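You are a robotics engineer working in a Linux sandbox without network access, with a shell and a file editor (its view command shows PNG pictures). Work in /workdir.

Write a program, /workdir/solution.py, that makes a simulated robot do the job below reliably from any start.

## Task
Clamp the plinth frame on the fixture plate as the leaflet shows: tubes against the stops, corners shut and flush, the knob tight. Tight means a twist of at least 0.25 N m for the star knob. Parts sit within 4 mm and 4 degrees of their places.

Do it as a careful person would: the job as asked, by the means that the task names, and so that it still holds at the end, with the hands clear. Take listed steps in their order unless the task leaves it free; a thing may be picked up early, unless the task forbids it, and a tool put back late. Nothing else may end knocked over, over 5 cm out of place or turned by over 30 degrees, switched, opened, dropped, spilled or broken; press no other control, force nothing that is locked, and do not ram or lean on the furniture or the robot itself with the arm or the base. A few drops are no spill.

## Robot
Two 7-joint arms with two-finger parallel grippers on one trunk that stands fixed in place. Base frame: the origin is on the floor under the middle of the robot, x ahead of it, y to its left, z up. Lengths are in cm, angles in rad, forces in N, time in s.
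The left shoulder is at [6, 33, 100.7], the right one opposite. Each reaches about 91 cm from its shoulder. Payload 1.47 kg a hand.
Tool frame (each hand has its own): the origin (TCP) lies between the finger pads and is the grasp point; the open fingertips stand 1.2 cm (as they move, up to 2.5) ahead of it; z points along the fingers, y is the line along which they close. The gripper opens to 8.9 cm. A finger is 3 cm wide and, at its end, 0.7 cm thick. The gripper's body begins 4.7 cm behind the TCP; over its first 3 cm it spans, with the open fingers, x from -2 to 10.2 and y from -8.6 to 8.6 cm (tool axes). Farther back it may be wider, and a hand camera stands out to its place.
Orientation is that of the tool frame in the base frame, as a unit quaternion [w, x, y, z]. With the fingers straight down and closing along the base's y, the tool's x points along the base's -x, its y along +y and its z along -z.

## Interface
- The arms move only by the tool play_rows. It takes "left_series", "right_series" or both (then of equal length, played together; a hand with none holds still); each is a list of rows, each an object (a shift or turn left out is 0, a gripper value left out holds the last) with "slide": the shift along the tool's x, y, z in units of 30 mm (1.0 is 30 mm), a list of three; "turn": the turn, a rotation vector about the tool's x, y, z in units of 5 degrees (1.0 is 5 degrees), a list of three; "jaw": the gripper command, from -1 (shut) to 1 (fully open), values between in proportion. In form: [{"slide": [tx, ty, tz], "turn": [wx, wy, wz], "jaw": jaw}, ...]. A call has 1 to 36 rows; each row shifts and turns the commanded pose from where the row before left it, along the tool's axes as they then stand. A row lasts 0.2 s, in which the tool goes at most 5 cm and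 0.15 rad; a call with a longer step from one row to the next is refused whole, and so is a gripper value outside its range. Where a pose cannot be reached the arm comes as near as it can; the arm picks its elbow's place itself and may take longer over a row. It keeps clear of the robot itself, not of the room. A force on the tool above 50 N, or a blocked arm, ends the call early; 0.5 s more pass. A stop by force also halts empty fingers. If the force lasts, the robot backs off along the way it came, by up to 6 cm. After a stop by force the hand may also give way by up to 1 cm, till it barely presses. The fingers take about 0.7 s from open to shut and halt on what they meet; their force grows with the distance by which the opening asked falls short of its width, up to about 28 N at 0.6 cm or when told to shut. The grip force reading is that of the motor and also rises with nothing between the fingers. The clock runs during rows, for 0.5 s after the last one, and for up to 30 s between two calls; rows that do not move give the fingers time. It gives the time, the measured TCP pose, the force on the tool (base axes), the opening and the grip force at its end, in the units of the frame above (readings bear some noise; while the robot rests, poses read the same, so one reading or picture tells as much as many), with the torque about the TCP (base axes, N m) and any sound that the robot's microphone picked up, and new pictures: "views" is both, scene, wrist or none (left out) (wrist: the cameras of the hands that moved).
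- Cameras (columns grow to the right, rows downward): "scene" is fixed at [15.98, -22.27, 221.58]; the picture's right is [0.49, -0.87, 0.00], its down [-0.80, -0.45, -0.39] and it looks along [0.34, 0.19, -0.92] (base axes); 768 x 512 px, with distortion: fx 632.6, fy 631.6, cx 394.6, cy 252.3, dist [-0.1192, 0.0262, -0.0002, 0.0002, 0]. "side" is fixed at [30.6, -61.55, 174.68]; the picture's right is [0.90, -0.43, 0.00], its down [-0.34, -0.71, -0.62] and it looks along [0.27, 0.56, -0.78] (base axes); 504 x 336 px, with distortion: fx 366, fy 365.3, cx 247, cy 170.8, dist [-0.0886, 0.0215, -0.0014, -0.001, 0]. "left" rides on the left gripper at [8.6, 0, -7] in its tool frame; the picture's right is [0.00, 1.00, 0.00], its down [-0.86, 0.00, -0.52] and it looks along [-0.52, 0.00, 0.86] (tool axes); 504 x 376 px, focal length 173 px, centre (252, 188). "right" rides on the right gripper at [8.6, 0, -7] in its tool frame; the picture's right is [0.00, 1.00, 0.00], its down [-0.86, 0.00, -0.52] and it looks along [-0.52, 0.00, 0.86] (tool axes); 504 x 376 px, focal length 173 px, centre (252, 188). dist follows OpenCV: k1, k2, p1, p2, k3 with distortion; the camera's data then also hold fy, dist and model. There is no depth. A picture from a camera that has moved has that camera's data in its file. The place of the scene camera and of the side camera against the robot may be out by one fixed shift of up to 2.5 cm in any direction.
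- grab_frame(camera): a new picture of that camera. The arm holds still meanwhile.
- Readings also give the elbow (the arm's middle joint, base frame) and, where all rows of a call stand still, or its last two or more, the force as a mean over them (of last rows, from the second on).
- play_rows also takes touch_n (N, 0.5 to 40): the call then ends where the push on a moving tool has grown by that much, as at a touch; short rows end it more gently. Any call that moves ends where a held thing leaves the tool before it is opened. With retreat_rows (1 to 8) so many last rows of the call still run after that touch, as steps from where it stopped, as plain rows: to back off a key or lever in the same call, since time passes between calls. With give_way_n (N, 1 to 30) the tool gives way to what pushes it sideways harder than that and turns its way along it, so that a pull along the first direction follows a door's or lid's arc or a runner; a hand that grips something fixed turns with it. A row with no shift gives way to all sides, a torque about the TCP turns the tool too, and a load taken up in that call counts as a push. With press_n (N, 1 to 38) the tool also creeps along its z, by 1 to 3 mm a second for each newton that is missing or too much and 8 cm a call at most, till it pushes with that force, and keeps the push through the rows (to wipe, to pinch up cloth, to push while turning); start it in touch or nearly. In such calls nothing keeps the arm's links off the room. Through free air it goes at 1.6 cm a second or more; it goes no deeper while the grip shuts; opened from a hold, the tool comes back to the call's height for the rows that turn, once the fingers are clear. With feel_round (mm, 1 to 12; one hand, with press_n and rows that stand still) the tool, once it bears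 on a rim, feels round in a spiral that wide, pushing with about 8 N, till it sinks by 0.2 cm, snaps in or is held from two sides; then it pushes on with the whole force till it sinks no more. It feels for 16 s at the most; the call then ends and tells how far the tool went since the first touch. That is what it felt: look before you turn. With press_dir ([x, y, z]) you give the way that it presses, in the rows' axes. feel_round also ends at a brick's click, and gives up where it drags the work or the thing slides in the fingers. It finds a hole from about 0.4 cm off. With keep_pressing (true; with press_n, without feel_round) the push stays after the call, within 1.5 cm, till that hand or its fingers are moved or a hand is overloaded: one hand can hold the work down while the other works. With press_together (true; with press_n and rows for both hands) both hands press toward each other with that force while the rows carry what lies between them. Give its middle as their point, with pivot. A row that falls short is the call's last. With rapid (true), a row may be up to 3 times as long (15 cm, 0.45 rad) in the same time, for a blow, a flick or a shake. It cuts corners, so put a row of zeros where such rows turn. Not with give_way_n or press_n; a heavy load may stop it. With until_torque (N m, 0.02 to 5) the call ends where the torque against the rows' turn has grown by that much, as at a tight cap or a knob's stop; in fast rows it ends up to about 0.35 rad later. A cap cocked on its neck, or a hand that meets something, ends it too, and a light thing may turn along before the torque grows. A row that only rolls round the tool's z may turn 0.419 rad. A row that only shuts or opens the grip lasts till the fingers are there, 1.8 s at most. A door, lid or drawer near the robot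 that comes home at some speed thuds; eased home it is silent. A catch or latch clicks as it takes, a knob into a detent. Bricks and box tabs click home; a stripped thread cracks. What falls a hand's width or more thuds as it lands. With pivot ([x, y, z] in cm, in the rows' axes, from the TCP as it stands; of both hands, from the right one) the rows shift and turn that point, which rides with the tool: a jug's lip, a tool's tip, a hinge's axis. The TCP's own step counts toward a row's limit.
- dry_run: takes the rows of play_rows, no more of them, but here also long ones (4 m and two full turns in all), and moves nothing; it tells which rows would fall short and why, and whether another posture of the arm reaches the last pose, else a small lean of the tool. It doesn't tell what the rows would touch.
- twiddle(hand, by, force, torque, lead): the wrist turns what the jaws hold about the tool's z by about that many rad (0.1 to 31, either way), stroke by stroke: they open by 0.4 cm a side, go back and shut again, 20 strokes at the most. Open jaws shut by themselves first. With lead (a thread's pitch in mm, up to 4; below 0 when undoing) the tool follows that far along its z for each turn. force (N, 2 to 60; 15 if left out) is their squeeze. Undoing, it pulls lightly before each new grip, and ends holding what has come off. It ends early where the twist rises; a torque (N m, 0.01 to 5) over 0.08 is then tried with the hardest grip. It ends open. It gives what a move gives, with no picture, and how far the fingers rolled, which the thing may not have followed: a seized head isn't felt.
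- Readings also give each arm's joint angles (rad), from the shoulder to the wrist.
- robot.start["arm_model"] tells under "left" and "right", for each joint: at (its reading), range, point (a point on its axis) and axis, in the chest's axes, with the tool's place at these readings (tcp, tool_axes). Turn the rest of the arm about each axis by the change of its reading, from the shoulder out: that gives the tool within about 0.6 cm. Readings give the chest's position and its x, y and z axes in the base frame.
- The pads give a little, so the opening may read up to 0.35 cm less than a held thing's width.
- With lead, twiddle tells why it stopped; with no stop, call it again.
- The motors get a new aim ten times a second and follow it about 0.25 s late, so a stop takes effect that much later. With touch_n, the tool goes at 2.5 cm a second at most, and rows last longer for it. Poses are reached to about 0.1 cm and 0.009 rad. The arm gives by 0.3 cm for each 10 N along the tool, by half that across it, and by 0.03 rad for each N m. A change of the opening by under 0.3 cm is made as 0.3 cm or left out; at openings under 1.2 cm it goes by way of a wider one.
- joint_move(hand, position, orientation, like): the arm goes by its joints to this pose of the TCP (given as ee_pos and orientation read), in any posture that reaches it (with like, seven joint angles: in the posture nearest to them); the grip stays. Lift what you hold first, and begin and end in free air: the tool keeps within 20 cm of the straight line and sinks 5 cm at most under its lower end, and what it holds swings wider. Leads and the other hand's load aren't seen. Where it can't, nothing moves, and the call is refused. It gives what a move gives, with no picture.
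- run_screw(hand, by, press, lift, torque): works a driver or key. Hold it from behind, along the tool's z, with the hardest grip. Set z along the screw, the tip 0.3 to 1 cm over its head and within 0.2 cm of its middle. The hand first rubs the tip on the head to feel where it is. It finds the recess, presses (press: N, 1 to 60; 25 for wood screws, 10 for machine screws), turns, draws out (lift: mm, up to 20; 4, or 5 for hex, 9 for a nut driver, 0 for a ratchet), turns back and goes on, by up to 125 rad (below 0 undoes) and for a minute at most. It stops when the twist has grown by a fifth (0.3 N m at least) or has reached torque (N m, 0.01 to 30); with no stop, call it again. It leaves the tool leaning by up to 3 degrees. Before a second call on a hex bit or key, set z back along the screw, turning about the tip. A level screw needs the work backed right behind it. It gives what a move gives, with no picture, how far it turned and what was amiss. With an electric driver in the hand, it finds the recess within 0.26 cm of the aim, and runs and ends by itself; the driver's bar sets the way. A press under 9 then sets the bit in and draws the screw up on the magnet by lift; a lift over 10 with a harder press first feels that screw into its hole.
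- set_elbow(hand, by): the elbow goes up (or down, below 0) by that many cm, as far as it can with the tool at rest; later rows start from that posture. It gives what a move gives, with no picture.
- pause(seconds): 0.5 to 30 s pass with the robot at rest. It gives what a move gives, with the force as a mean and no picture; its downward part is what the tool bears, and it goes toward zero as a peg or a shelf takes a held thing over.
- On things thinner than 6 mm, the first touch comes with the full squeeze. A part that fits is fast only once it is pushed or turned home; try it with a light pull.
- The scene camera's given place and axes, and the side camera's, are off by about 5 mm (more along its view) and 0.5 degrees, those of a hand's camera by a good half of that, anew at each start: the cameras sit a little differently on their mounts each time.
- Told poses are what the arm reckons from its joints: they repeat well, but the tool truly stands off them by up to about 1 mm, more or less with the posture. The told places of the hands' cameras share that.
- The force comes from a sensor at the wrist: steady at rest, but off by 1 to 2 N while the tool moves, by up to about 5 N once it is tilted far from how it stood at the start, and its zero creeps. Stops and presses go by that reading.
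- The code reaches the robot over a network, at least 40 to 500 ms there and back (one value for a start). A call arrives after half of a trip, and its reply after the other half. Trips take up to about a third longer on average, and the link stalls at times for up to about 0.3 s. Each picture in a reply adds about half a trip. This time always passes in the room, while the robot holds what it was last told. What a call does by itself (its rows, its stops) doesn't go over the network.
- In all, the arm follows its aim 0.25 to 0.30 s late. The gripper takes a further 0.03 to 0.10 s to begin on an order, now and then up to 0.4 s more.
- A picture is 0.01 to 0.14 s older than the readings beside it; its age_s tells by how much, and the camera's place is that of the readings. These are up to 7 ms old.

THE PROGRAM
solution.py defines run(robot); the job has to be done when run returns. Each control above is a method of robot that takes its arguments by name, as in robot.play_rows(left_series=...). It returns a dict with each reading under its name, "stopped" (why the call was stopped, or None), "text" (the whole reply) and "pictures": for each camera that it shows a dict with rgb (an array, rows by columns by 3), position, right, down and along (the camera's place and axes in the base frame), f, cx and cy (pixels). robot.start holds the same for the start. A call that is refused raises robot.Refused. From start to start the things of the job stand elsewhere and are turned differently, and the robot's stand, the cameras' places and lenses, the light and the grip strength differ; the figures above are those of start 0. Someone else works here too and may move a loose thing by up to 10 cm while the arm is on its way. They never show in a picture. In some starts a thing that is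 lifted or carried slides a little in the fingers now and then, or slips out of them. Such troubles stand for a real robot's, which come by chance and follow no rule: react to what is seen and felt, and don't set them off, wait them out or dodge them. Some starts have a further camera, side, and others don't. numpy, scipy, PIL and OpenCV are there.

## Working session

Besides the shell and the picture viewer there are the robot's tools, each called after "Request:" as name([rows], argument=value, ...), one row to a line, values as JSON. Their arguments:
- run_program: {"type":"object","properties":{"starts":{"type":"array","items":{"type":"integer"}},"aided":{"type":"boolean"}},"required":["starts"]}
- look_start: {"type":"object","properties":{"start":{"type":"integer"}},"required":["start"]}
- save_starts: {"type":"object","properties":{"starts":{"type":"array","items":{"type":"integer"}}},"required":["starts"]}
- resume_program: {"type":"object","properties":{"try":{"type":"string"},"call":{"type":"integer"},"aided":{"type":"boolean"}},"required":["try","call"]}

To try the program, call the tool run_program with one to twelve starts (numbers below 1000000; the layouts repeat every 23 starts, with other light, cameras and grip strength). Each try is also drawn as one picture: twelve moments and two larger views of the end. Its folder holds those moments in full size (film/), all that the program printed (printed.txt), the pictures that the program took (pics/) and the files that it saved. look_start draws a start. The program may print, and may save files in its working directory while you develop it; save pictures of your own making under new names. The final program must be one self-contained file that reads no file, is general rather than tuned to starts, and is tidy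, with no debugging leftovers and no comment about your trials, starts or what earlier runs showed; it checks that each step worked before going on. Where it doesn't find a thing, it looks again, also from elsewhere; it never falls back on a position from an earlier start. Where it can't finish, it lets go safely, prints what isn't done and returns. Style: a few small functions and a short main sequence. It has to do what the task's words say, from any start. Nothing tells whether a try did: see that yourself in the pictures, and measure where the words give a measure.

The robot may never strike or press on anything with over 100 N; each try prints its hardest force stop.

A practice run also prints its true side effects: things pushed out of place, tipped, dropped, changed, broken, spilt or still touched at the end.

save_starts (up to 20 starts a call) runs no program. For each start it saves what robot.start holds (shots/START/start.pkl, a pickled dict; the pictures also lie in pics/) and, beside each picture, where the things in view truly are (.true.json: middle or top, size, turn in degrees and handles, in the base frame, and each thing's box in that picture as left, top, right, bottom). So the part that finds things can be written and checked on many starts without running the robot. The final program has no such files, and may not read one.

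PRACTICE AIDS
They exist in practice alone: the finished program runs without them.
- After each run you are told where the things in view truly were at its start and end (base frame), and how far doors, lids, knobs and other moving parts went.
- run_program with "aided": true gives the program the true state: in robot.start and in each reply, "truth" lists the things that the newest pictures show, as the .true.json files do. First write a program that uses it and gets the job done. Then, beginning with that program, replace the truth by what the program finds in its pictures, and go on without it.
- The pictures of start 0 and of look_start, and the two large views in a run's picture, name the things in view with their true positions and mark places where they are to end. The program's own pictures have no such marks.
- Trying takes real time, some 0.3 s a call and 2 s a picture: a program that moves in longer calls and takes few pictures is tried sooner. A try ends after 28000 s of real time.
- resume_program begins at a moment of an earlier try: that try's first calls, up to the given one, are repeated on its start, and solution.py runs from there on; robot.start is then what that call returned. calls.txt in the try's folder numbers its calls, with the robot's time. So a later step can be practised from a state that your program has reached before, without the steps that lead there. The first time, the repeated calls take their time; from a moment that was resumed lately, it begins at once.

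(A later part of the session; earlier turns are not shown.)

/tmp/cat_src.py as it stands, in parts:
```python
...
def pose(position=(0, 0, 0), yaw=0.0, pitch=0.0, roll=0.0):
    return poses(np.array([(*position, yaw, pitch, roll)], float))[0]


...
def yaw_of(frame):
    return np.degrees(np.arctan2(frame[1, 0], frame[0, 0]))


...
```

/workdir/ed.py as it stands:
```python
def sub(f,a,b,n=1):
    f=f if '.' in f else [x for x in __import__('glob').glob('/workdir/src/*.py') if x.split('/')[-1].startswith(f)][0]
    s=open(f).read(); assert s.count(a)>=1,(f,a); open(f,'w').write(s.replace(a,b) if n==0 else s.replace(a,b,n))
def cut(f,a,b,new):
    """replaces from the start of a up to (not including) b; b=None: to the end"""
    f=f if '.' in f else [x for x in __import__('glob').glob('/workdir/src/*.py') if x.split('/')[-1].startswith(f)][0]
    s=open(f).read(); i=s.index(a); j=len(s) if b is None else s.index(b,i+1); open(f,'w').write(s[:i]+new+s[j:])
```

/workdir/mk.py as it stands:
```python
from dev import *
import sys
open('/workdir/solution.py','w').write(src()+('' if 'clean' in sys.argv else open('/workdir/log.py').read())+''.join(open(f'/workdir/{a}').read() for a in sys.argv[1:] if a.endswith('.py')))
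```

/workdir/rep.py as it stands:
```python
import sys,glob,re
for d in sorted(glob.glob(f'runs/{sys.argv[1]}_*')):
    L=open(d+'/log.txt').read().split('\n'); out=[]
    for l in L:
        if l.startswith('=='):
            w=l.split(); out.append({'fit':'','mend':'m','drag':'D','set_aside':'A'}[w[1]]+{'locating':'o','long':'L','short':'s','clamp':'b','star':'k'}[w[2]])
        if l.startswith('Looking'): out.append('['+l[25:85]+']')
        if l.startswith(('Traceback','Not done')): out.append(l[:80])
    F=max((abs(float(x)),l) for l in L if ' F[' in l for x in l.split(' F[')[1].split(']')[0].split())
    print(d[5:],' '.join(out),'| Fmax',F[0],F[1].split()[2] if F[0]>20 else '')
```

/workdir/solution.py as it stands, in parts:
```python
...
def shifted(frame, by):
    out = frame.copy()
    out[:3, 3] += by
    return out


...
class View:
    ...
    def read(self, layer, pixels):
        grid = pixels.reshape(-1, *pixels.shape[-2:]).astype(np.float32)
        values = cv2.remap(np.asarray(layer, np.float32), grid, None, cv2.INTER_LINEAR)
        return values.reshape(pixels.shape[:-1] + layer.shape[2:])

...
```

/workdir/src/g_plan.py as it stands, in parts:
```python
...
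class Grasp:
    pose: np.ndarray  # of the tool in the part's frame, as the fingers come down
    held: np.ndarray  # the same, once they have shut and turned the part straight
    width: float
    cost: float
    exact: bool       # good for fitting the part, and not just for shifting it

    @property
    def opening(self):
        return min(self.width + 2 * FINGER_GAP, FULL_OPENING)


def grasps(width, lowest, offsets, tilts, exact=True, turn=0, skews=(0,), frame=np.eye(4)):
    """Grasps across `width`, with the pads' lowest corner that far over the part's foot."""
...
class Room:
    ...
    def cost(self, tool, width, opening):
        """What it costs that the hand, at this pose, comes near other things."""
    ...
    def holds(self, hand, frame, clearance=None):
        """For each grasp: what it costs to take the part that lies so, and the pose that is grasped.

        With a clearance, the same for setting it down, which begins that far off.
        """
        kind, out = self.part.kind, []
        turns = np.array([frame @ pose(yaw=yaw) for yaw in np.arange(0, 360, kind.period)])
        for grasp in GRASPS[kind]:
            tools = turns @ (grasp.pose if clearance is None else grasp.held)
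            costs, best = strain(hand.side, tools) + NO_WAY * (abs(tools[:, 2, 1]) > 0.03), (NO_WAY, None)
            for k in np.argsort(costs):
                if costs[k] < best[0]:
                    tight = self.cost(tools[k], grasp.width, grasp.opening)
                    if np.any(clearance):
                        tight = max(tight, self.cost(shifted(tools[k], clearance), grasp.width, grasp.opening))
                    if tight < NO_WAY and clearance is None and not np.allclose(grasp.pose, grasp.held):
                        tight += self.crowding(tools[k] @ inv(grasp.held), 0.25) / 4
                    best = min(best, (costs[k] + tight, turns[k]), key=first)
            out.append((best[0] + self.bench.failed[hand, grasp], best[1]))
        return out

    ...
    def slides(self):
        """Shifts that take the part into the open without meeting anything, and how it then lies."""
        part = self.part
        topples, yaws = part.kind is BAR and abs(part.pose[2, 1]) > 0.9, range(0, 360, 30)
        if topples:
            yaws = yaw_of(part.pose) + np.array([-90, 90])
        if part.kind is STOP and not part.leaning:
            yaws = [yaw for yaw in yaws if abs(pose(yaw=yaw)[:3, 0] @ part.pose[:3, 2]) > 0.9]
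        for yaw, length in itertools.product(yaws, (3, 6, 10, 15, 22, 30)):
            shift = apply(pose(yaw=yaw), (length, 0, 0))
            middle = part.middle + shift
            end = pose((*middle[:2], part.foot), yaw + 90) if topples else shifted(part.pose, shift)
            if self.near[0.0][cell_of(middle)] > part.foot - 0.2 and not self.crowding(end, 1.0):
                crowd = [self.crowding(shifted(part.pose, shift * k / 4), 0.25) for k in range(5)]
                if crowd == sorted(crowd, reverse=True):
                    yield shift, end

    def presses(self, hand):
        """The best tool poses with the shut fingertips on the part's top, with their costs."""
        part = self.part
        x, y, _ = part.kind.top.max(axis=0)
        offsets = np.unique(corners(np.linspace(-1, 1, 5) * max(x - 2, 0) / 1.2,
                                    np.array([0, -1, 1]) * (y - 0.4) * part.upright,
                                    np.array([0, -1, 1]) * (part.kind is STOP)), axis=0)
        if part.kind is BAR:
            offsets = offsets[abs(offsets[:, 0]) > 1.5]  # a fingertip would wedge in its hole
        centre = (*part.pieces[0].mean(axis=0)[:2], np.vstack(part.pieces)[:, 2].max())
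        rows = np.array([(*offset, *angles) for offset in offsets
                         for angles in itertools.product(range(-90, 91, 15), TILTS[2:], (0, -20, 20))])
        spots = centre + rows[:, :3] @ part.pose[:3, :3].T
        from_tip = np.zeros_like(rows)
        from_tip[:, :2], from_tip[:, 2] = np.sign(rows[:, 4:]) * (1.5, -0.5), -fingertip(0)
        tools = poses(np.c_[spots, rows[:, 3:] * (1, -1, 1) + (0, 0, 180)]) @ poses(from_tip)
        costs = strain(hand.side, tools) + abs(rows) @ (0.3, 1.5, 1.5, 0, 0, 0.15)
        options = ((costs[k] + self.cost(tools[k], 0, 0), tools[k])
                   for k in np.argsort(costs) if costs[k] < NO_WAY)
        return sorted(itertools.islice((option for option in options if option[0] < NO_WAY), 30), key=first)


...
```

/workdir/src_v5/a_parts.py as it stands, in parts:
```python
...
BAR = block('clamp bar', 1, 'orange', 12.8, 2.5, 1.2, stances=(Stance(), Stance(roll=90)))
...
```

```bash
cd /workdir && grep -h "heard" runs/03[1-4]*/log.txt | sed 's/.*heard/heard/' | cut -c1-60 | sort | uniq -c | sort -rn | head; grep -h "twiddle" runs/03[1-4]*/log.txt | grep -o "STOP.*" | cut -c1-90 | sed 's/[0-9.]\+/N/g' | sort | uniq -c; python3 rep.py 034 | sed 's/(the held[^]]*//' | cut -c1-170; grep -A2 "twiddle.*STOP" runs/034_start141/log.txt | cut -c1-330 | head -4
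```

```text
      1 heard: thud, thud, thud']
     30 STOP the twist at the wrist rose to the torque asked for
034_start141 o o o o L s ms As s ms L b k | Fmax 4.4 
034_start142 o o o o L mL s ms Ds s ms DL L b Ak k | Fmax 7.4 
034_start143 o o o o L mL mL mL s ms ms Ds s ms DL L b k | Fmax 7.7 
034_start144 o o o o L s ms s ms L mL b Dk k | Fmax 10.1 
034_start145 o o o o L mL s ms s ms L [long tube is no longer where it was.] | Fmax 2.9 
034_start146 o o o o L s ms As s ms L Db b k | Fmax 8.9 
034_start147 o o o o L | Fmax 4.1 
034_start148 o o o Ao o L mL s ms As s ms L mL b k | Fmax 12.8 
034_start149 o o o Ao o L s ms s ms L mL b k | Fmax 12.4 
034_start150 o o o o L s ms Ds s ms L b k | Fmax 8.2 
034_start151 o o Ao o Ao Ao o L mL s ms As s ms L b k | Fmax 10.4 
034_start152 o o o Ao o L [left hand stopped short ] L mL s [short tube is no longer where it was.] s ms ms s ms L mL mL Ab b k | Fmax 10.9 
  [852] r fit.tighten.twiddle [61.48  6.03 84.86] [74.3  0.4 -0.4] F[-0.2  1.  -0.6] w5.56 STOP the twist at the wrist rose to the torque asked for
      TEXT ['fingers rolled: 7.802', 'strokes: 5']
  [854] r fit.tighten.go [61.51  6.03 94.87] [74.3  0.5 -0.4] F[-0.2  1.1 -0.2] w5.56
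```

View /workdir/runs/034_start152/film.png

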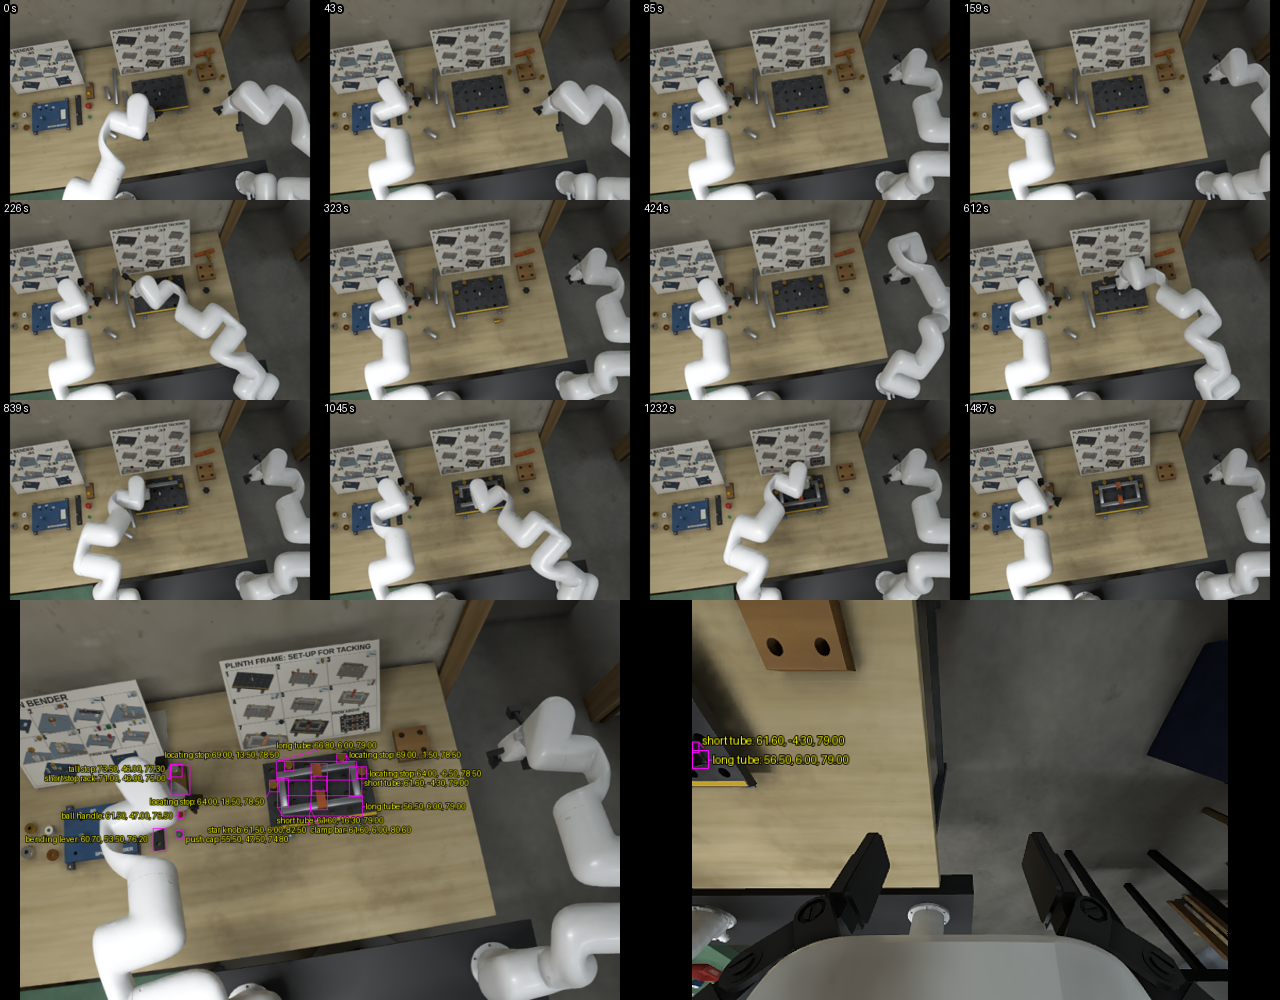

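```bash
cd /workdir && python3 mk.py clean && wc -l solution.py && python3 -m py_compile solution.py && awk 'length>110{print FILENAME": "FNR": "length}' solution.py; grep -n -i "truth\|open(\|pickle\|debug\|trial\|start [0-9]\|sleep\|print(" solution.py; python3 - <<'E'
import ast,re
s=open('/workdir/solution.py').read(); t=ast.parse(s)
names=[n.name for n in ast.walk(t) if isinstance(n,(ast.FunctionDef,ast.ClassDef))]+[x.id for n in t.body if isinstance(n,ast.Assign) for tg in n.targets for x in ast.walk(tg) if isinstance(x,ast.Name)]+[a.asname or a.name for n in t.body if isinstance(n,(ast.Import,ast.ImportFrom)) for a in n.names]
print('unused:',[n for n in names if len(re.findall(r'\b'+n+r'\b',s))<2])
print('longest:',sorted([(n.end_lineno-n.lineno+1,n.name) for n in ast.walk(t) if isinstance(n,ast.FunctionDef)])[-5:])
E
grep -n "#" solution.py | grep -v "# -----" | cut -c1-140; cp -r src src_v6
```

```text
1655 solution.py
solution.py: 1079: 111
661:def footprint(part):
695:        cells = footprint(part)
728:        rim = widen(footprint(self.plate).astype(np.uint8), 0.25)
729:        return part.pose[2, 3] < PLATE_TOP - 2.5 and rim[footprint(part)].any()
1063:        return ((self.near[gap] > part.foot + 0.1) | self.edge)[footprint(part)].sum()
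1634:            print(f'Looking again, since {trouble}.')
1644:    print(f'Not done: {left}.' if left else 'The frame is clamped.')
1652:        print(f'Nothing is done, since {trouble}.')
unused: ['run']
longest: [(20, 'find'), (20, 'get_bearings'), (20, 'holds'), (20, 'presses'), (24, 'choose')]
120:    sink: float = 0.0  # how deep it stands in a hole
129:    pieces: list    # convex point sets
130:    faces: list     # the outlines of its flat faces, the top one first
131:    period: float   # turning it by this much changes nothing
708:        self.placed = {}  # for each step that is done or nearly, its part as seen in the plate's frame
943:    pose: np.ndarray  # of the tool in the part's frame, as the fingers come down
944:    held: np.ndarray  # the same, once they have shut and turned the part straight
947:    exact: bool       # good for fitting the part, and not just for shifting it
1123:            offsets = offsets[abs(offsets[:, 0]) > 1.5]  # a fingertip would wedge in its hole
1239:    place: np.ndarray             # in the plate's frame
1240:    push: tuple = (0, 0, 0)       # the way in which a tube goes home against the stops
1241:    clearance: tuple = (0, 0, 0)  # how far off its place a tube is first set down
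1250:# A short tube pushed against the back tube would lever that round its stop. So the short
1251:# tubes are laid a hair short, and the front tube shuts all four corners in one push.
```

```bash
cd /workdir && python3 - <<'E'
from ed import *
sub('src/g_plan.py','''                        tight = max(tight, self.cost(shifted(tools[k], clearance), grasp.width, grasp.opening))
''','''                        off = shifted(tools[k], clearance)
                        tight = max(tight, self.cost(off, grasp.width, grasp.opening))
''')
E
python3 mk.py clean && python3 -m py_compile solution.py && awk 'length>110' solution.py | wc -l; md5sum solution.py; tail -32 solution.py
```

```text
0
4faff930c8f97e8030d46019aa020bc7  solution.py
        try:
            if troubles or not bench.all_found():
                for hand in hands:
                    put_away(bench, hand)
                survey(bench, hands)
            for _ in range(MOST_MOVES):
                if not undone(bench):
                    return
                advance(bench, hands)
        except (Trouble, hands[0].robot.Refused) as trouble:
            print(f'Looking again, since {trouble}.')


def finish(bench, hands):
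    """Clears the hands away, and tells what is left undone."""
    for hand in hands:
        with contextlib.suppress(Trouble, hand.robot.Refused):
            put_away(bench, hand)
            hand.rest()
    left = ', '.join(step.name for step in undone(bench))
    print(f'Not done: {left}.' if left else 'The frame is clamped.')


def run(robot):
    hands = [Hand(robot, 'left'), Hand(robot, 'right')]
    try:
        bench = first_look(hands)
    except (Trouble, robot.Refused) as trouble:
        print(f'Nothing is done, since {trouble}.')
        return
    work(bench, hands)
    finish(bench, hands)
```

Request:
run_program(starts=[1000,1001,1002,1003,1004,1005,1006,1007])

```text
start 1000: the program ran to its end; ended at 913 s after 335 calls; force stops 0; side effects: none; picture: runs/035_start1000/film.png
truly, at the start (base frame, cm): locating stop middle [74.5, -8.7, 75.2], turned -26.0 degrees; locating stop middle [85.3, -20.3, 76.5], turned -135.0 degrees; locating stop middle [67.5, -30.1, 76.5], turned 45.0 degrees; locating stop middle [84.1, -28.5, 76.5], turned -143.0 degrees; long tube middle [41.2, 18.7, 75.0], turned -138.0 degrees; short tube middle [54.7, 40.4, 75.0], turned 12.0 degrees; short tube middle [73.0, 35.7, 75.0], turned 2.0 degrees; long tube middle [65.2, 27.8, 75.0], turned -22.0 degrees; clamp bar middle [54.6, -12.3, 74.6], turned -112.0 degrees; star knob middle [53.5, -23.7, 75.3], turned -8.0 degrees; square stop rack middle [69.3, -18.1, 75.2], turned -113.0 degrees
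truly, at the end (base frame, cm): locating stop middle [64.0, -6.5, 78.5], turned -50.0 degrees; locating stop middle [64.0, 18.5, 78.5], turned -116.0 degrees; locating stop middle [69.0, -1.5, 78.5], turned 78.0 degrees; locating stop middle [69.0, 13.5, 78.5], turned -116.0 degrees; long tube middle [56.5, 6.0, 79.0], turned -90.0 degrees; short tube middle [61.6, 16.3, 79.0], turned 0.0 degrees; short tube middle [61.6, -4.3, 79.0], turned 0.0 degrees; long tube middle [66.8, 6.1, 79.0], turned -90.0 degrees; clamp bar middle [61.4, 5.9, 80.6], turned -90.0 degrees; star knob middle [61.5, 6.0, 82.5], turned 2.0 degrees; ball handle middle [61.5, 47.0, 76.5], turned -90.0 degrees; push cap middle [55.5, 47.5, 74.8], turned -90.0 degrees; angle stop middle [68.5, 46.0, 76.5], turned -90.0 degrees; bending lever middle [60.7, 53.5, 76.2], turned 0.0 degrees; tall stop middle [73.5, 46.0, 77.3], turned -90.0 degrees; short stop rack middle [71.0, 46.0, 75.0], turned -90.0 degrees
Looking again, since the right hand stopped short (the held thing left the tool).
The frame is clamped.

start 1001: the program ran to its end; ended at 1484 s after 574 calls; force stops 0; side effects: none; picture: runs/035_start1001/film.png
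truly, at the start (base frame, cm): locating stop middle [67.6, -12.9, 76.9], turned -93.0 degrees; locating stop middle [73.2, -13.2, 76.9], turned -93.0 degrees; locating stop middle [68.6, -33.9, 76.5], turned 6.0 degrees; locating stop middle [71.9, -24.6, 76.5], turned -128.0 degrees; long tube middle [54.1, 26.7, 75.0], turned -173.0 degrees; short tube middle [46.0, 35.3, 75.0], turned -99.0 degrees; short tube middle [82.4, 33.6, 75.0], turned -109.0 degrees; long tube middle [65.0, 32.0, 75.0], turned 0.0 degrees; clamp bar middle [44.8, -7.3, 74.6], turned 174.0 degrees; star knob middle [60.4, -27.1, 75.3], turned -177.0 degrees; square stop rack middle [70.2, -15.8, 75.2], turned -93.0 degrees
truly, at the end (base frame, cm): locating stop middle [64.0, 18.5, 78.5], turned -78.0 degrees; locating stop middle [69.0, -1.5, 78.5], turned -81.0 degrees; locating stop middle [64.0, -6.5, 78.5], turned 39.0 degrees; locating stop middle [69.0, 13.5, 78.5], turned -111.0 degrees; long tube middle [66.8, 6.0, 79.0], turned 90.0 degrees; short tube middle [61.6, 16.2, 79.0], turned -180.0 degrees; short tube middle [61.6, -4.3, 79.0], turned -180.0 degrees; long tube middle [56.5, 6.0, 79.0], turned -90.0 degrees; clamp bar middle [61.6, 6.1, 80.6], turned -90.0 degrees; star knob middle [61.5, 6.0, 82.5], turned -166.0 degrees; ball handle middle [61.5, 47.0, 76.5], turned -90.0 degrees; push cap middle [55.5, 47.5, 74.8], turned -90.0 degrees; angle stop middle [68.5, 46.0, 76.5], turned -90.0 degrees; bending lever middle [60.7, 53.5, 76.2], turned 0.0 degrees; tall stop middle [73.5, 46.0, 77.3], turned -90.0 degrees; short stop rack middle [71.0, 46.0, 75.0], turned -90.0 degrees
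Looking again, since the left stop did not go home.
Looking again, since the left hand stopped short (the held thing left the tool).
Looking again, since the fingers met something on the way to the short tube.
Looking again, since the fingers met something on the way to the short tube.
The frame is clamped.

start 1002: the program ran to its end; ended at 1335 s after 434 calls; force stops 0; side effects: none; picture: runs/035_start1002/film.png
truly, at the start (base frame, cm): locating stop middle [74.6, -22.1, 76.9], turned -88.0 degrees; locating stop middle [88.0, -20.7, 75.3], turned 91.0 degrees; locating stop middle [69.2, -18.8, 76.5], turned 89.0 degrees; locating stop middle [77.4, -34.4, 75.3], turned 177.0 degrees; long tube middle [60.2, 27.0, 75.0], turned 7.0 degrees; short tube middle [51.5, 40.0, 75.0], turned 164.0 degrees; short tube middle [77.8, 33.2, 75.0], turned -125.0 degrees; long tube middle [57.0, 32.6, 75.0], turned 2.0 degrees; clamp bar middle [45.5, -22.6, 74.6], turned -146.0 degrees; star knob middle [61.6, -25.7, 75.3], turned -64.0 degrees; push cap middle [55.5, 47.5, 74.8], turned -90.0 degrees; ball handle middle [61.5, 47.0, 76.5], turned -90.0 degrees
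truly, at the end (base frame, cm): locating stop middle [69.0, 13.5, 78.5], turned -71.0 degrees; locating stop middle [64.0, -6.5, 78.5], turned -87.0 degrees; locating stop middle [69.0, -1.5, 78.5], turned 108.0 degrees; locating stop middle [64.0, 18.5, 78.5], turned -149.0 degrees; long tube middle [56.4, 6.0, 79.0], turned -90.0 degrees; short tube middle [61.6, 16.3, 79.0], turned 180.0 degrees; short tube middle [61.6, -4.3, 79.0], turned -180.0 degrees; long tube middle [66.8, 6.0, 79.0], turned -90.0 degrees; clamp bar middle [61.6, 6.1, 80.6], turned -90.0 degrees; star knob middle [61.5, 6.0, 82.5], turned -51.0 degrees; ball handle middle [61.5, 47.0, 76.5], turned -90.0 degrees; push cap middle [55.5, 47.5, 74.8], turned -90.0 degrees; angle stop middle [68.5, 46.0, 76.5], turned -90.0 degrees; bending lever middle [60.7, 53.5, 76.2], turned 0.0 degrees; tall stop middle [73.5, 46.0, 77.3], turned -90.0 degrees; short stop rack middle [71.0, 46.0, 75.0], turned -90.0 degrees
The frame is clamped.

start 1003: the program ran to its end; ended at 1059 s after 383 calls; force stops 0; side effects: none; picture: runs/035_start1003/film.png
truly, at the start (base frame, cm): locating stop middle [72.6, -13.4, 76.5], turned -24.0 degrees; locating stop middle [74.8, -20.7, 76.9], turned -90.0 degrees; locating stop middle [66.5, -31.7, 76.5], turned 135.0 degrees; locating stop middle [81.1, -27.3, 75.2], turned 102.0 degrees; long tube middle [56.4, 24.5, 75.0], turned -171.0 degrees; short tube middle [44.2, 36.5, 75.0], turned 50.0 degrees; short tube middle [68.0, 35.9, 75.0], turned 12.0 degrees; long tube middle [71.5, 30.8, 75.0], turned -2.0 degrees; clamp bar middle [84.7, -25.5, 74.6], turned -172.0 degrees; star knob middle [60.4, -21.1, 75.3],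 turned -162.0 degrees; square stop rack middle [72.0, -23.5, 75.2], turned -90.0 degrees
truly, at the end (base frame, cm): locating stop middle [69.0, -1.5, 78.5], turned -12.0 degrees; locating stop middle [64.0, 18.5, 78.5], turned -53.0 degrees; locating stop middle [69.0, 13.5, 78.5], turned 169.0 degrees; locating stop middle [64.0, -6.5, 78.5], turned 147.0 degrees; long tube middle [56.5, 6.0, 79.0], turned 90.0 degrees; short tube middle [61.6, -4.3, 79.0], turned 0.0 degrees; short tube middle [61.6, 16.3, 79.0], turned 0.0 degrees; long tube middle [66.8, 5.9, 79.0], turned -90.0 degrees; clamp bar middle [61.6, 6.1, 80.6], turned 90.0 degrees; star knob middle [61.5, 6.0, 82.5], turned -175.0 degrees; ball handle middle [61.5, 47.0, 76.5], turned -90.0 degrees; push cap middle [55.5, 47.5, 74.8], turned -90.0 degrees; angle stop middle [68.5, 46.0, 76.5], turned -90.0 degrees; bending lever middle [60.7, 53.5, 76.2], turned 0.0 degrees; tall stop middle [73.5, 46.0, 77.3], turned -90.0 degrees; short stop rack middle [71.0, 46.0, 75.0], turned -90.0 degrees
The frame is clamped.

start 1004: the program ran to its end; ended at 803 s after 297 calls; force stops 0; side effects: none; picture: runs/035_start1004/film.png
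truly, at the start (base frame, cm): locating stop middle [60.8, -14.8, 76.5], turned 179.0 degrees; locating stop middle [80.4, -23.8, 76.5], turned -31.0 degrees; locating stop middle [68.6, -32.9, 76.5], turned 100.0 degrees; locating stop middle [80.4, -33.9, 76.5], turned 132.0 degrees; long tube middle [62.0, 25.6, 75.0], turned -4.0 degrees; short tube middle [54.8, 37.6, 75.0], turned 32.0 degrees; short tube middle [68.7, 38.9, 75.0], turned 19.0 degrees; long tube middle [66.6, 31.8, 75.0], turned 1.0 degrees; clamp bar middle [63.1, -28.1, 74.6], turned -8.0 degrees; star knob middle [54.8, -23.9, 75.3], turned -82.0 degrees; push cap middle [55.5, 47.5, 74.8], turned -90.0 degrees; ball handle middle [61.5, 47.0, 76.5], turned -90.0 degrees
truly, at the end (base frame, cm): locating stop middle [69.0, -1.5, 78.5], turned -169.0 degrees; locating stop middle [64.0, 18.5, 78.5], turned 9.0 degrees; locating stop middle [64.0, -6.5, 78.5], turned 125.0 degrees; locating stop middle [69.0, 13.5, 78.5], turned 164.0 degrees; long tube middle [56.5, 6.0, 79.0], turned -90.0 degrees; short tube middle [61.6, 16.3, 79.0], turned 0.0 degrees; short tube middle [61.6, -4.3, 79.0], turned 0.0 degrees; long tube middle [66.8, 6.0, 79.0], turned -90.0 degrees; clamp bar middle [61.5, 6.1, 80.6], turned -90.0 degrees; star knob middle [61.5, 6.0, 82.5], turned -115.0 degrees; ball handle middle [61.5, 47.0, 76.5], turned -90.0 degrees; push cap middle [55.5, 47.5, 74.8], turned -90.0 degrees; angle stop middle [68.5, 46.0, 76.5], turned -90.0 degrees; bending lever middle [60.7, 53.5, 76.2], turned 0.0 degrees; tall stop middle [73.5, 46.0, 77.3], turned -90.0 degrees; short stop rack middle [71.0, 46.0, 75.0], turned -90.0 degrees
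Looking again, since the long tube is no longer where it was.
The frame is clamped.

start 1005: the program ran to its end; ended at 1041 s after 398 calls; force stops 0; side effects: none; picture: runs/035_start1005/film.png
truly, at the start (base frame, cm): locating stop middle [69.0, -21.0, 76.9], turned -97.0 degrees; locating stop middle [73.0, -12.2, 76.5], turned -23.0 degrees; locating stop middle [70.1, -32.9, 76.5], turned 29.0 degrees; locating stop middle [73.8, -27.3, 76.9], turned -97.0 degrees; long tube middle [58.1, 23.5, 75.0], turned -9.0 degrees; short tube middle [55.6, 40.8, 75.0], turned 65.0 degrees; short tube middle [68.0, 39.5, 75.0], turned 3.0 degrees; long tube middle [73.1, 33.2, 75.0], turned 0.0 degrees; clamp bar middle [63.0, -11.6, 74.6], turned 90.0 degrees; star knob middle [54.7, -23.6, 75.3], turned 71.0 degrees
truly, at the end (base frame, cm): locating stop middle [69.0, 13.5, 78.5], turned -76.0 degrees; locating stop middle [64.0, -6.5, 78.5], turned -63.0 degrees; locating stop middle [64.0, 18.5, 78.5], turned 76.0 degrees; locating stop middle [69.0, -1.5, 78.5], turned -72.0 degrees; long tube middle [56.5, 6.0, 79.0], turned -90.0 degrees; short tube middle [61.6, 16.3, 79.0], turned 0.0 degrees; short tube middle [61.6, -4.3, 79.0], turned 0.0 degrees; long tube middle [66.8, 6.1, 79.0], turned -90.0 degrees; clamp bar middle [61.6, 6.0, 80.6], turned 90.0 degrees; star knob middle [61.5, 6.0, 82.5], turned 64.0 degrees; ball handle middle [61.5, 47.0, 76.5], turned -90.0 degrees; push cap middle [55.5, 47.5, 74.8], turned -90.0 degrees; angle stop middle [68.5, 46.0, 76.5], turned -90.0 degrees; bending lever middle [60.7, 53.5, 76.2], turned 0.0 degrees; tall stop middle [73.5, 46.0, 77.3], turned -90.0 degrees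; short stop rack middle [71.0, 46.0, 75.0], turned -90.0 degrees
Looking again, since the long tube is no longer where it was.
The frame is clamped.

start 1006: the program ran to its end; ended at 1257 s after 521 calls; force stops 0; side effects: none; picture: runs/035_start1006/film.png
truly, at the start (base frame, cm): locating stop middle [67.0, -17.9, 76.9], turned -88.0 degrees; locating stop middle [82.6, -21.6, 76.5], turned -32.0 degrees; locating stop middle [67.2, -23.5, 76.9], turned -88.0 degrees; locating stop middle [61.2, -30.3, 76.5], turned 111.0 degrees; long tube middle [62.1, 22.1, 75.0], turned 3.0 degrees; short tube middle [58.1, 41.3, 75.0], turned -2.0 degrees; short tube middle [86.5, 40.4, 75.0], turned -62.0 degrees; long tube middle [55.9, 31.0, 75.0], turned 15.0 degrees; clamp bar middle [46.7, -0.3, 74.6], turned -64.0 degrees; star knob middle [45.2, -8.6, 75.3], turned -28.0 degrees; push cap middle [55.5, 47.5, 74.8], turned -90.0 degrees
truly, at the end (base frame, cm): locating stop middle [69.0, 13.5, 78.5], turned -69.0 degrees; locating stop middle [64.0, -6.5, 78.5], turned -12.0 degrees; locating stop middle [69.0, -1.5, 78.5], turned -67.0 degrees; locating stop middle [64.0, 18.5, 78.5], turned 146.0 degrees; long tube middle [56.5, 6.0, 79.0], turned -90.0 degrees; short tube middle [61.6, 16.3, 79.0], turned 0.0 degrees; short tube middle [61.6, -4.3, 79.0], turned 0.0 degrees; long tube middle [66.8, 5.9, 79.0], turned -90.0 degrees; clamp bar middle [61.6, 6.0, 80.6], turned -90.0 degrees; star knob middle [61.5, 6.0, 82.5], turned -56.0 degrees; ball handle middle [61.5, 47.0, 76.5], turned -90.0 degrees; push cap middle [55.5, 47.5, 74.8], turned -90.0 degrees; angle stop middle [68.5, 46.0, 76.5], turned -90.0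 degrees; bending lever middle [60.7, 53.5, 76.2], turned 0.0 degrees; tall stop middle [73.5, 46.0, 77.3], turned -90.0 degrees; short stop rack middle [71.0, 46.0, 75.0], turned -90.0 degrees
Looking again, since the fingers met something on the way to the short tube.
Looking again, since the left hand stopped short (the held thing left the tool).
The frame is clamped.

start 1007: the program ran to its end; ended at 1116 s after 393 calls; force stops 0; side effects: none; picture: runs/035_start1007/film.png
truly, at the start (base frame, cm): locating stop middle [64.7, -17.9, 76.5], turned -85.0 degrees; locating stop middle [84.5, -16.8, 76.5], turned 64.0 degrees; locating stop middle [67.7, -30.7, 76.9], turned -102.0 degrees; locating stop middle [87.2, -25.8, 76.5], turned -29.0 degrees; long tube middle [57.6, 26.4, 75.0], turned -9.0 degrees; short tube middle [47.3, 41.6, 75.0], turned -99.0 degrees; short tube middle [80.0, 36.6, 75.0], turned 176.0 degrees; long tube middle [65.6, 32.0, 75.0], turned 0.0 degrees; clamp bar middle [45.0, -19.1, 74.6], turned 159.0 degrees; star knob middle [65.7, -11.5, 75.3], turned -155.0 degrees; push cap middle [55.5, 47.5, 74.8], turned -90.0 degrees; ball handle middle [61.5, 47.0, 76.5], turned -90.0 degrees
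truly, at the end (base frame, cm): locating stop middle [69.0, -1.5, 78.5], turned -65.0 degrees; locating stop middle [64.0, -6.5, 78.5], turned 35.0 degrees; locating stop middle [69.0, 13.5, 78.5], turned -68.0 degrees; locating stop middle [64.0, 18.5, 78.5], turned 17.0 degrees; long tube middle [56.5, 5.9, 79.0], turned -90.0 degrees; short tube middle [61.6, 16.3, 79.0], turned 180.0 degrees; short tube middle [61.6, -4.3, 79.0], turned -180.0 degrees; long tube middle [66.8, 5.9, 79.0], turned -90.0 degrees; clamp bar middle [61.6, 5.9, 80.6], turned -90.0 degrees; star knob middle [61.5, 6.0, 82.5], turned 116.0 degrees; ball handle middle [61.5, 47.0, 76.5], turned -90.0 degrees; push cap middle [55.5, 47.5, 74.8], turned -90.0 degrees; angle stop middle [68.5, 46.0, 76.5], turned -90.0 degrees; bending lever middle [60.7, 53.5, 76.2], turned 0.0 degrees; tall stop middle [73.5, 46.0, 77.3], turned -90.0 degrees; short stop rack middle [71.0, 46.0, 75.0], turned -90.0 degrees
Looking again, since the short tube is no longer where it was.
The frame is clamped.
```

```bash
cd /workdir && cp solution.py final_v1.py && python3 mk.py
```

```text
(no output)
```

Request:
run_program(starts=[1001,1006], aided=true)

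```text
start 1001: the program ran to its end; ended at 1071 s after 404 calls; force stops 0; side effects: none; picture: runs/036_start1001/film.png
truly, at the start (base frame, cm): locating stop middle [67.6, -12.9, 76.9], turned -93.0 degrees; locating stop middle [73.2, -13.2, 76.9], turned -93.0 degrees; locating stop middle [68.6, -33.9, 76.5], turned 6.0 degrees; locating stop middle [71.9, -24.6, 76.5], turned -128.0 degrees; long tube middle [54.1, 26.7, 75.0], turned -173.0 degrees; short tube middle [46.0, 35.3, 75.0], turned -99.0 degrees; short tube middle [82.4, 33.6, 75.0], turned -109.0 degrees; long tube middle [65.0, 32.0, 75.0], turned 0.0 degrees; clamp bar middle [44.8, -7.3, 74.6], turned 174.0 degrees; star knob middle [60.4, -27.1, 75.3], turned -177.0 degrees; square stop rack middle [70.2, -15.8, 75.2], turned -93.0 degrees
truly, at the end (base frame, cm): locating stop middle [64.0, -6.5, 78.5], turned -128.0 degrees; locating stop middle [69.0, -1.5, 78.5], turned -81.0 degrees; locating stop middle [64.0, 18.5, 78.5], turned 45.0 degrees; locating stop middle [69.0, 13.5, 78.5], turned -104.0 degrees; long tube middle [66.8, 5.9, 79.0], turned 90.0 degrees; short tube middle [61.6, 16.3, 79.0], turned -180.0 degrees; short tube middle [61.6, -4.2, 79.0], turned -180.0 degrees; long tube middle [56.5, 6.0, 79.0], turned -90.0 degrees; clamp bar middle [61.6, 6.0, 80.6], turned -90.0 degrees; star knob middle [61.5, 6.0, 82.5], turned -176.0 degrees; ball handle middle [61.5, 47.0, 76.5], turned -90.0 degrees; push cap middle [55.5, 47.5, 74.8], turned -90.0 degrees; angle stop middle [68.5, 46.0, 76.5], turned -90.0 degrees; bending lever middle [60.7, 53.5, 76.2], turned 0.0 degrees; tall stop middle [73.5, 46.0, 77.3], turned -90.0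 degrees; short stop rack middle [71.0, 46.0, 75.0], turned -90.0 degrees
Looking again, since the left hand stopped short (the held thing left the tool).
The frame is clamped.

start 1006: the program ran to its end; ended at 2620 s after 1189 calls; force stops 0; side effects: none; picture: runs/036_start1006/film.png
truly, at the start (base frame, cm): locating stop middle [67.0, -17.9, 76.9], turned -88.0 degrees; locating stop middle [82.6, -21.6, 76.5], turned -32.0 degrees; locating stop middle [67.2, -23.5, 76.9], turned -88.0 degrees; locating stop middle [61.2, -30.3, 76.5], turned 111.0 degrees; long tube middle [62.1, 22.1, 75.0], turned 3.0 degrees; short tube middle [58.1, 41.3, 75.0], turned -2.0 degrees; short tube middle [86.5, 40.4, 75.0], turned -62.0 degrees; long tube middle [55.9, 31.0, 75.0], turned 15.0 degrees; clamp bar middle [46.7, -0.3, 74.6], turned -64.0 degrees; star knob middle [45.2, -8.6, 75.3], turned -28.0 degrees; push cap middle [55.5, 47.5, 74.8], turned -90.0 degrees
truly, at the end (base frame, cm): locating stop middle [69.0, -1.5, 78.5], turned -70.0 degrees; locating stop middle [64.0, -6.5, 78.5], turned -23.0 degrees; locating stop middle [69.0, 13.5, 78.5], turned -69.0 degrees; locating stop middle [64.0, 18.5, 78.5], turned 147.0 degrees; long tube middle [56.4, 6.1, 79.0], turned -90.0 degrees; short tube middle [61.6, 16.3, 79.0], turned 0.0 degrees; short tube middle [61.6, -4.2, 79.0], turned 0.0 degrees; long tube middle [66.8, 5.9, 79.0], turned -90.0 degrees; clamp bar middle [61.6, 5.9, 80.6], turned -90.0 degrees; star knob middle [61.5, 6.0, 82.5], turned -55.0 degrees; ball handle middle [61.5, 47.0, 76.5], turned -90.0 degrees; push cap middle [55.5, 47.5, 74.8], turned -90.0 degrees; angle stop middle [68.5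, 46.0, 76.5], turned -90.0 degrees; bending lever middle [60.7, 53.5, 76.2], turned 0.0 degrees; tall stop middle [73.5, 46.0, 77.3], turned -90.0 degrees; short stop rack middle [71.0, 46.0, 75.0], turned -90.0 degrees
Looking again, since the right hand stopped short (the held thing left the tool).
The frame is clamped.
```

```bash
cd /workdir && cp final_v1.py solution.py; python3 rep.py 036 | sed 's/(the held[^]]*//' | cut -c1-260; grep "^==\|Looking" runs/036_start1006/log.txt | sed 's/  */ /g' | cut -c4-100 | sed -n 7,40p
```

```text
036_start1001 o o o o L mL s [left hand stopped short ] As s ms Ds s ms ms L b k | Fmax 6.7 
036_start1006 o o o o L s ms Ds s ms DL L Db b [right hand stopped short ] Db Db mL Db Db Db Db Db Db mL Db Db Db Db Db Db Db Db Db Db b k | Fmax 13.4 
mend short tube left tube cost 0.1 left at [59.5 15.4 81. ] [ 0. -0. -0.] w2.0
drag short tube cost 7.3 left at [86.6 40.4 78.9] [-0. 30. -0.] w0.0
fit short tube right tube cost 1.0 left at [72.7 35. 76.8] [-56. -0. -0.] w2.0
mend short tube right tube cost 0.1 right at [59.5 -3.8 81. ] [ 0. -0. -0.] w2.0
drag long tube cost 5.9 left at [62.5 23.1 78.7] [75. 10. -0.] w0.0
fit long tube front tube cost 0.8 left at [62.1 27.5 77.1] [-5. 10. -0.] w2.0
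drag clamp bar cost 5.6 left at [45.2 -1.2 77.7] [-45. -0. -0.] w0.0
fit clamp bar clamp bar cost 1.1 right at [39.9 1.5 77. ] [26. 10. -0.] w2.5
king again, since the right hand stopped short (the held thing left the tool).
drag clamp bar cost 5.8 right at [41.8 2.8 79. ] [45. -0. -0.] w0.0
drag clamp bar cost 5.8 left at [40.5 -1.3 79. ] [-45. -0. -0.] w0.0
mend long tube front tube cost 0.4 right at [56.2 7.3 81. ] [90. -0. 0.] w2.0
drag clamp bar cost 5.6 right at [39.5 0.6 79. ] [45. -0. -0.] w0.0
drag clamp bar cost 5.5 right at [42.6 3.3 79. ] [45. -0. -0.] w0.0
drag clamp bar cost 5.4 right at [42.6 6.2 79. ] [45. -0. -0.] w0.0
drag clamp bar cost 5.4 left at [42.6 9.1 79. ] [-30. -0. -0.] w0.0
drag clamp bar cost 5.5 left at [42.6 11.5 79. ] [-30. -0. -0.] w0.0
drag clamp bar cost 5.6 left at [42.1 13.9 79. ] [-30. -0. -0.] w0.0
mend long tube front tube cost 0.4 right at [56.2 7. 81. ] [90. -0. 0.] w2.0
drag clamp bar cost 5.7 left at [38.3 13.3 79. ] [-30. -0. -0.] w0.0
drag clamp bar cost 5.5 left at [36.9 15.1 79. ] [-30. -0. -0.] w0.0
drag clamp bar cost 5.5 right at [36. 17.2 79. ] [60. -0. -0.] w0.0
drag clamp bar cost 5.4 right at [35.7 19.7 79. ] [60. -0. -0.] w0.0
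drag clamp bar cost 5.3 right at [39.4 21.4 79. ] [60. -0. -0.] w0.0
drag clamp bar cost 5.3 left at [40.1 24.1 79. ] [-15. -0. -0.] w0.0
drag clamp bar cost 5.3 left at [36.7 26.1 79. ] [-15. -0. -0.] w0.0
drag clamp bar cost 5.3 left at [36.6 28.3 79. ] [-15. -0. -0.] w0.0
drag clamp bar cost 5.3 left at [37.2 31. 79. ] [-0. -0. -0.] w0.0
drag clamp bar cost 5.3 left at [36.7 29.4 79. ] [ 0. -0. -0.] w0.0
fit clamp bar clamp bar cost 0.8 left at [38.2 26.3 76.7] [-7. -0. -0.] w2.5
fit star knob star knob cost 0.0 left at [45.3 -8.7 77.3] [-28. -0. -0.] w3.7
```

```bash
cd /workdir && python3 - <<'E'
from ed import *
sub('src/a_parts.py','''    @property
    def leaning(self):''','''    @property
    def on_edge(self):
        return self.kind is BAR and abs(self.pose[2, 1]) > 0.9

    @property
    def leaning(self):''')
sub('src/g_plan.py','''        part = self.part
        topples, yaws = part.kind is BAR and abs(part.pose[2, 1]) > 0.9, range(0, 360, 30)
        if topples:
            yaws = yaw_of(part.pose) + np.array([-90, 90])
''','''        part = self.part
        yaws = yaw_of(part.pose) + np.array([-90, 90]) if part.on_edge else range(0, 360, 30)
''')
sub('src/g_plan.py','yaw + 90) if topples else','yaw + 90) if part.on_edge else')
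sub('src/g_plan.py','''        spots = centre +''','''        if part.on_edge:
            rows = rows[(rows[:, 4] >= 20) & (rows[:, 5] != 0)]  # only a fingertip's corner lets it topple
        spots = centre +''')
open('/workdir/x_one.py','w').write('''

_survey=survey
def survey(bench,hands):
    _survey(bench,hands); raise SystemExit
_run1=run
def run(robot):
    try: _run1(robot)
    except SystemExit: print(''.join(l[:130]+'\\n' for l in open('log.txt').read().split('\\n') if l.startswith('==') or ' drag' in l or 'SEEN' in l))
''')
E
python3 mk.py resume.py x_one.py; grep -n "drag.approach.grip" runs/036_start1006/log.txt | awk '{print $2}' | tr '\n' ' '; echo; ls runs/035_start1001/pics | grep png | sed 's/.png//;s/_left/l/;s/_right/r/' | tr '\n' ' ' | cut -c1-900
```

```text
[326] [485] [611] [782] [866] [978] [1066] [1154] [1239] [1323] [1407] [1518] [1605] [1690] [1776] [1863] [1955] [2042] [2128] [2211] [2296] 
000l 000r 000_scene 000_side 005l 007l 010l 012l 015l 018l 021l 029r 031r 034r 036r 039r 042r 045r 050r 052r 069r 075r 078r 094r 098r 100r 118l 120l 122l 125l 127l 131l 133l 138r 140r 142r 145r 147r 153r 155r 170r 175r 177r 187l 189l 191l 193l 195l 200l 202l 206r 208r 210r 213r 215r 220r 222r 237r 242l 244l 259l 262l 264l 272l 274l 277l 279l 281l 285l 287l 291r 293r 295r 298r 300r 305l 307l 319l 333l 347l 360l 363l 365l 377l 379l 381l 383l 385l 389l 391l 396r 398r 400r 402r 404r 409l 411l 423l 438r 447l 449l 451l 454l 456l 460l 462l 466r 468r 470r 472r 474r 489r 502r 516r 529r 536l 539l 541l 543l 545l 549l 551l 555r 557r 559r 561r 563r 568l 570l 583l 586l 588l 602l 606r 608r 627r 
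```

```bash
cd /workdir && sed -n '438,446p;529,535p' runs/035_start1001/calls.txt | awk '{printf "%s@%s ",$1,$2}'; echo; ls runs/035_start1006/pics | grep png | sed 's/.png//;s/_left/l/;s/_right/r/' | tr '\n' ' ' | cut -c100-700; python3 - <<'E'
import cv2,numpy as np
d='/workdir/runs/035_start1001/pics/'
ims=[]
for n in ('423_left','438_right','456_left','489_right','502_right','516_right','529_right','545_left'):
    im=cv2.imread(d+n+'.png')[60:300,110:400].copy(); cv2.putText(im,n,(3,14),0,0.5,(0,255,255),1); ims.append(im)
cv2.imwrite('/workdir/v/c.png',np.vstack([np.hstack(ims[:4]),np.hstack(ims[4:])]))
E
awk '$2>=866 && $2<=867 || $2>=1238 && $2<=1240 || $2>=781 && $2<=783' runs/036_start1006/calls.txt
```

```text
438@1041.1 439@1042.4 440@1044.8 441@1045.0 442@1046.6 443@1049.1 444@1051.3 445@1053.8 446@1055.0 529@1225.7 530@1227.1 531@1233.0 532@1233.2 533@1234.9 534@1240.7 535@1240.9 
050r 052r 067r 072r 074r 089r 095r 097r 112r 115r 118r 131r 136l 138l 153l 156l 158l 172l 180l 182l 184l 186l 188l 193l 195l 199r 201r 204r 206r 208r 214l 216l 228l 230l 232l 234l 236l 240l 243l 247r 249r 251r 253r 256r 261l 263l 271l 273l 275l 278l 280l 284l 286l 290r 292r 294r 297r 299r 304l 306l 318l 332l 335l 337l 348l 350l 352l 354l 356l 360l 363l 367r 369r 371r 373r 375r 381l 383l 395l 410r 423r 428l 430l 439l 441l 443l 445l 447l 452l 454l 459r 461r 463r 465r 467r 472l 474l 487l 490l 492l 502l 504l 506l 508l 510l 514l 516l 520r 522r 524r 526r 529r 533r 535r 547r 553l 555l 574l 
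374 781.9 s play_rows
415 866.5 s play_rows
594 1239.2 s play_rows
```

View /workdir/v/c.png

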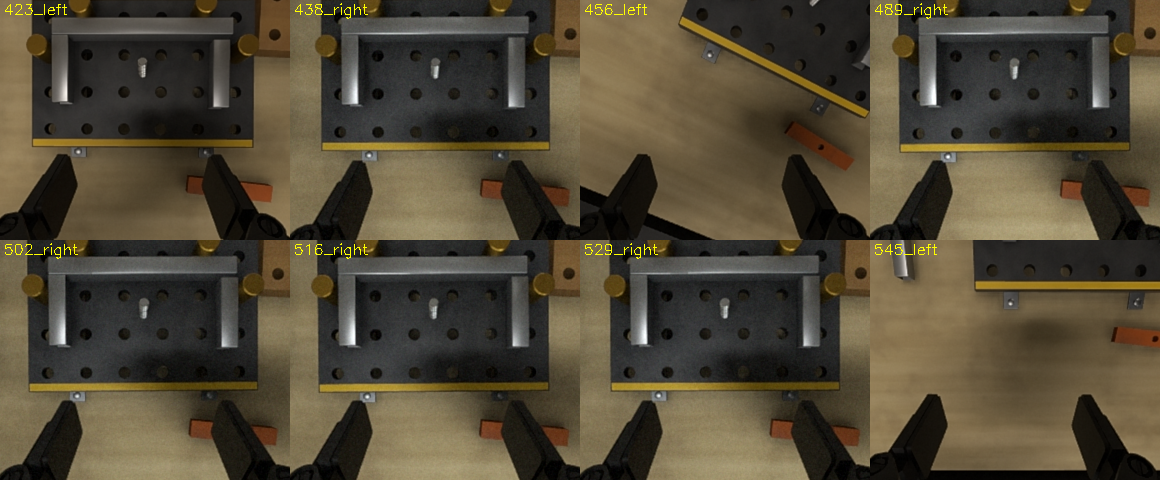

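```bash
cd /workdir && cp solution.py /tmp/sol_topple.py && cat > solution.py <<'E'
import numpy as np
def run(robot):
    s=robot.start
    print('stopped:',s['stopped']); print([(k,s[k]) for k in ('right_ee_pos','right_orientation','right_force','right_grip_width','right_joint angles')])
    r=robot.grab_frame(camera='right')
    print([(t['name'],t['centre'],t['yaw']) for t in r['truth'] if t['name'] in ('short tube','long tube')])
E
sed -n '423,437p' runs/035_start1001/calls.txt | awk '{printf "%s@%s:%s ",$1,$2,substr($4,1,2)}'; sed -n '439,447p' runs/035_start1001/calls.txt | awk '{printf "%s:%s ",$1,$4}'
```

```text
423@988.1:gr 424@992.0:pl 425@992.2:gr 426@995.0:pl 427@995.3:gr 428@999.8:pl 429@1019.4:pl 430@1023.5:pl 431@1025.9:pl 432@1028.2:pl 433@1029.8:pl 434@1035.3:pl 435@1036.2:pl 436@1037.8:pl 437@1039.3:pl 439:play_rows 440:play_rows 441:grab_frame 442:play_rows 443:play_rows 444:play_rows 445:play_rows 446:play_rows 447:play_rows 
```

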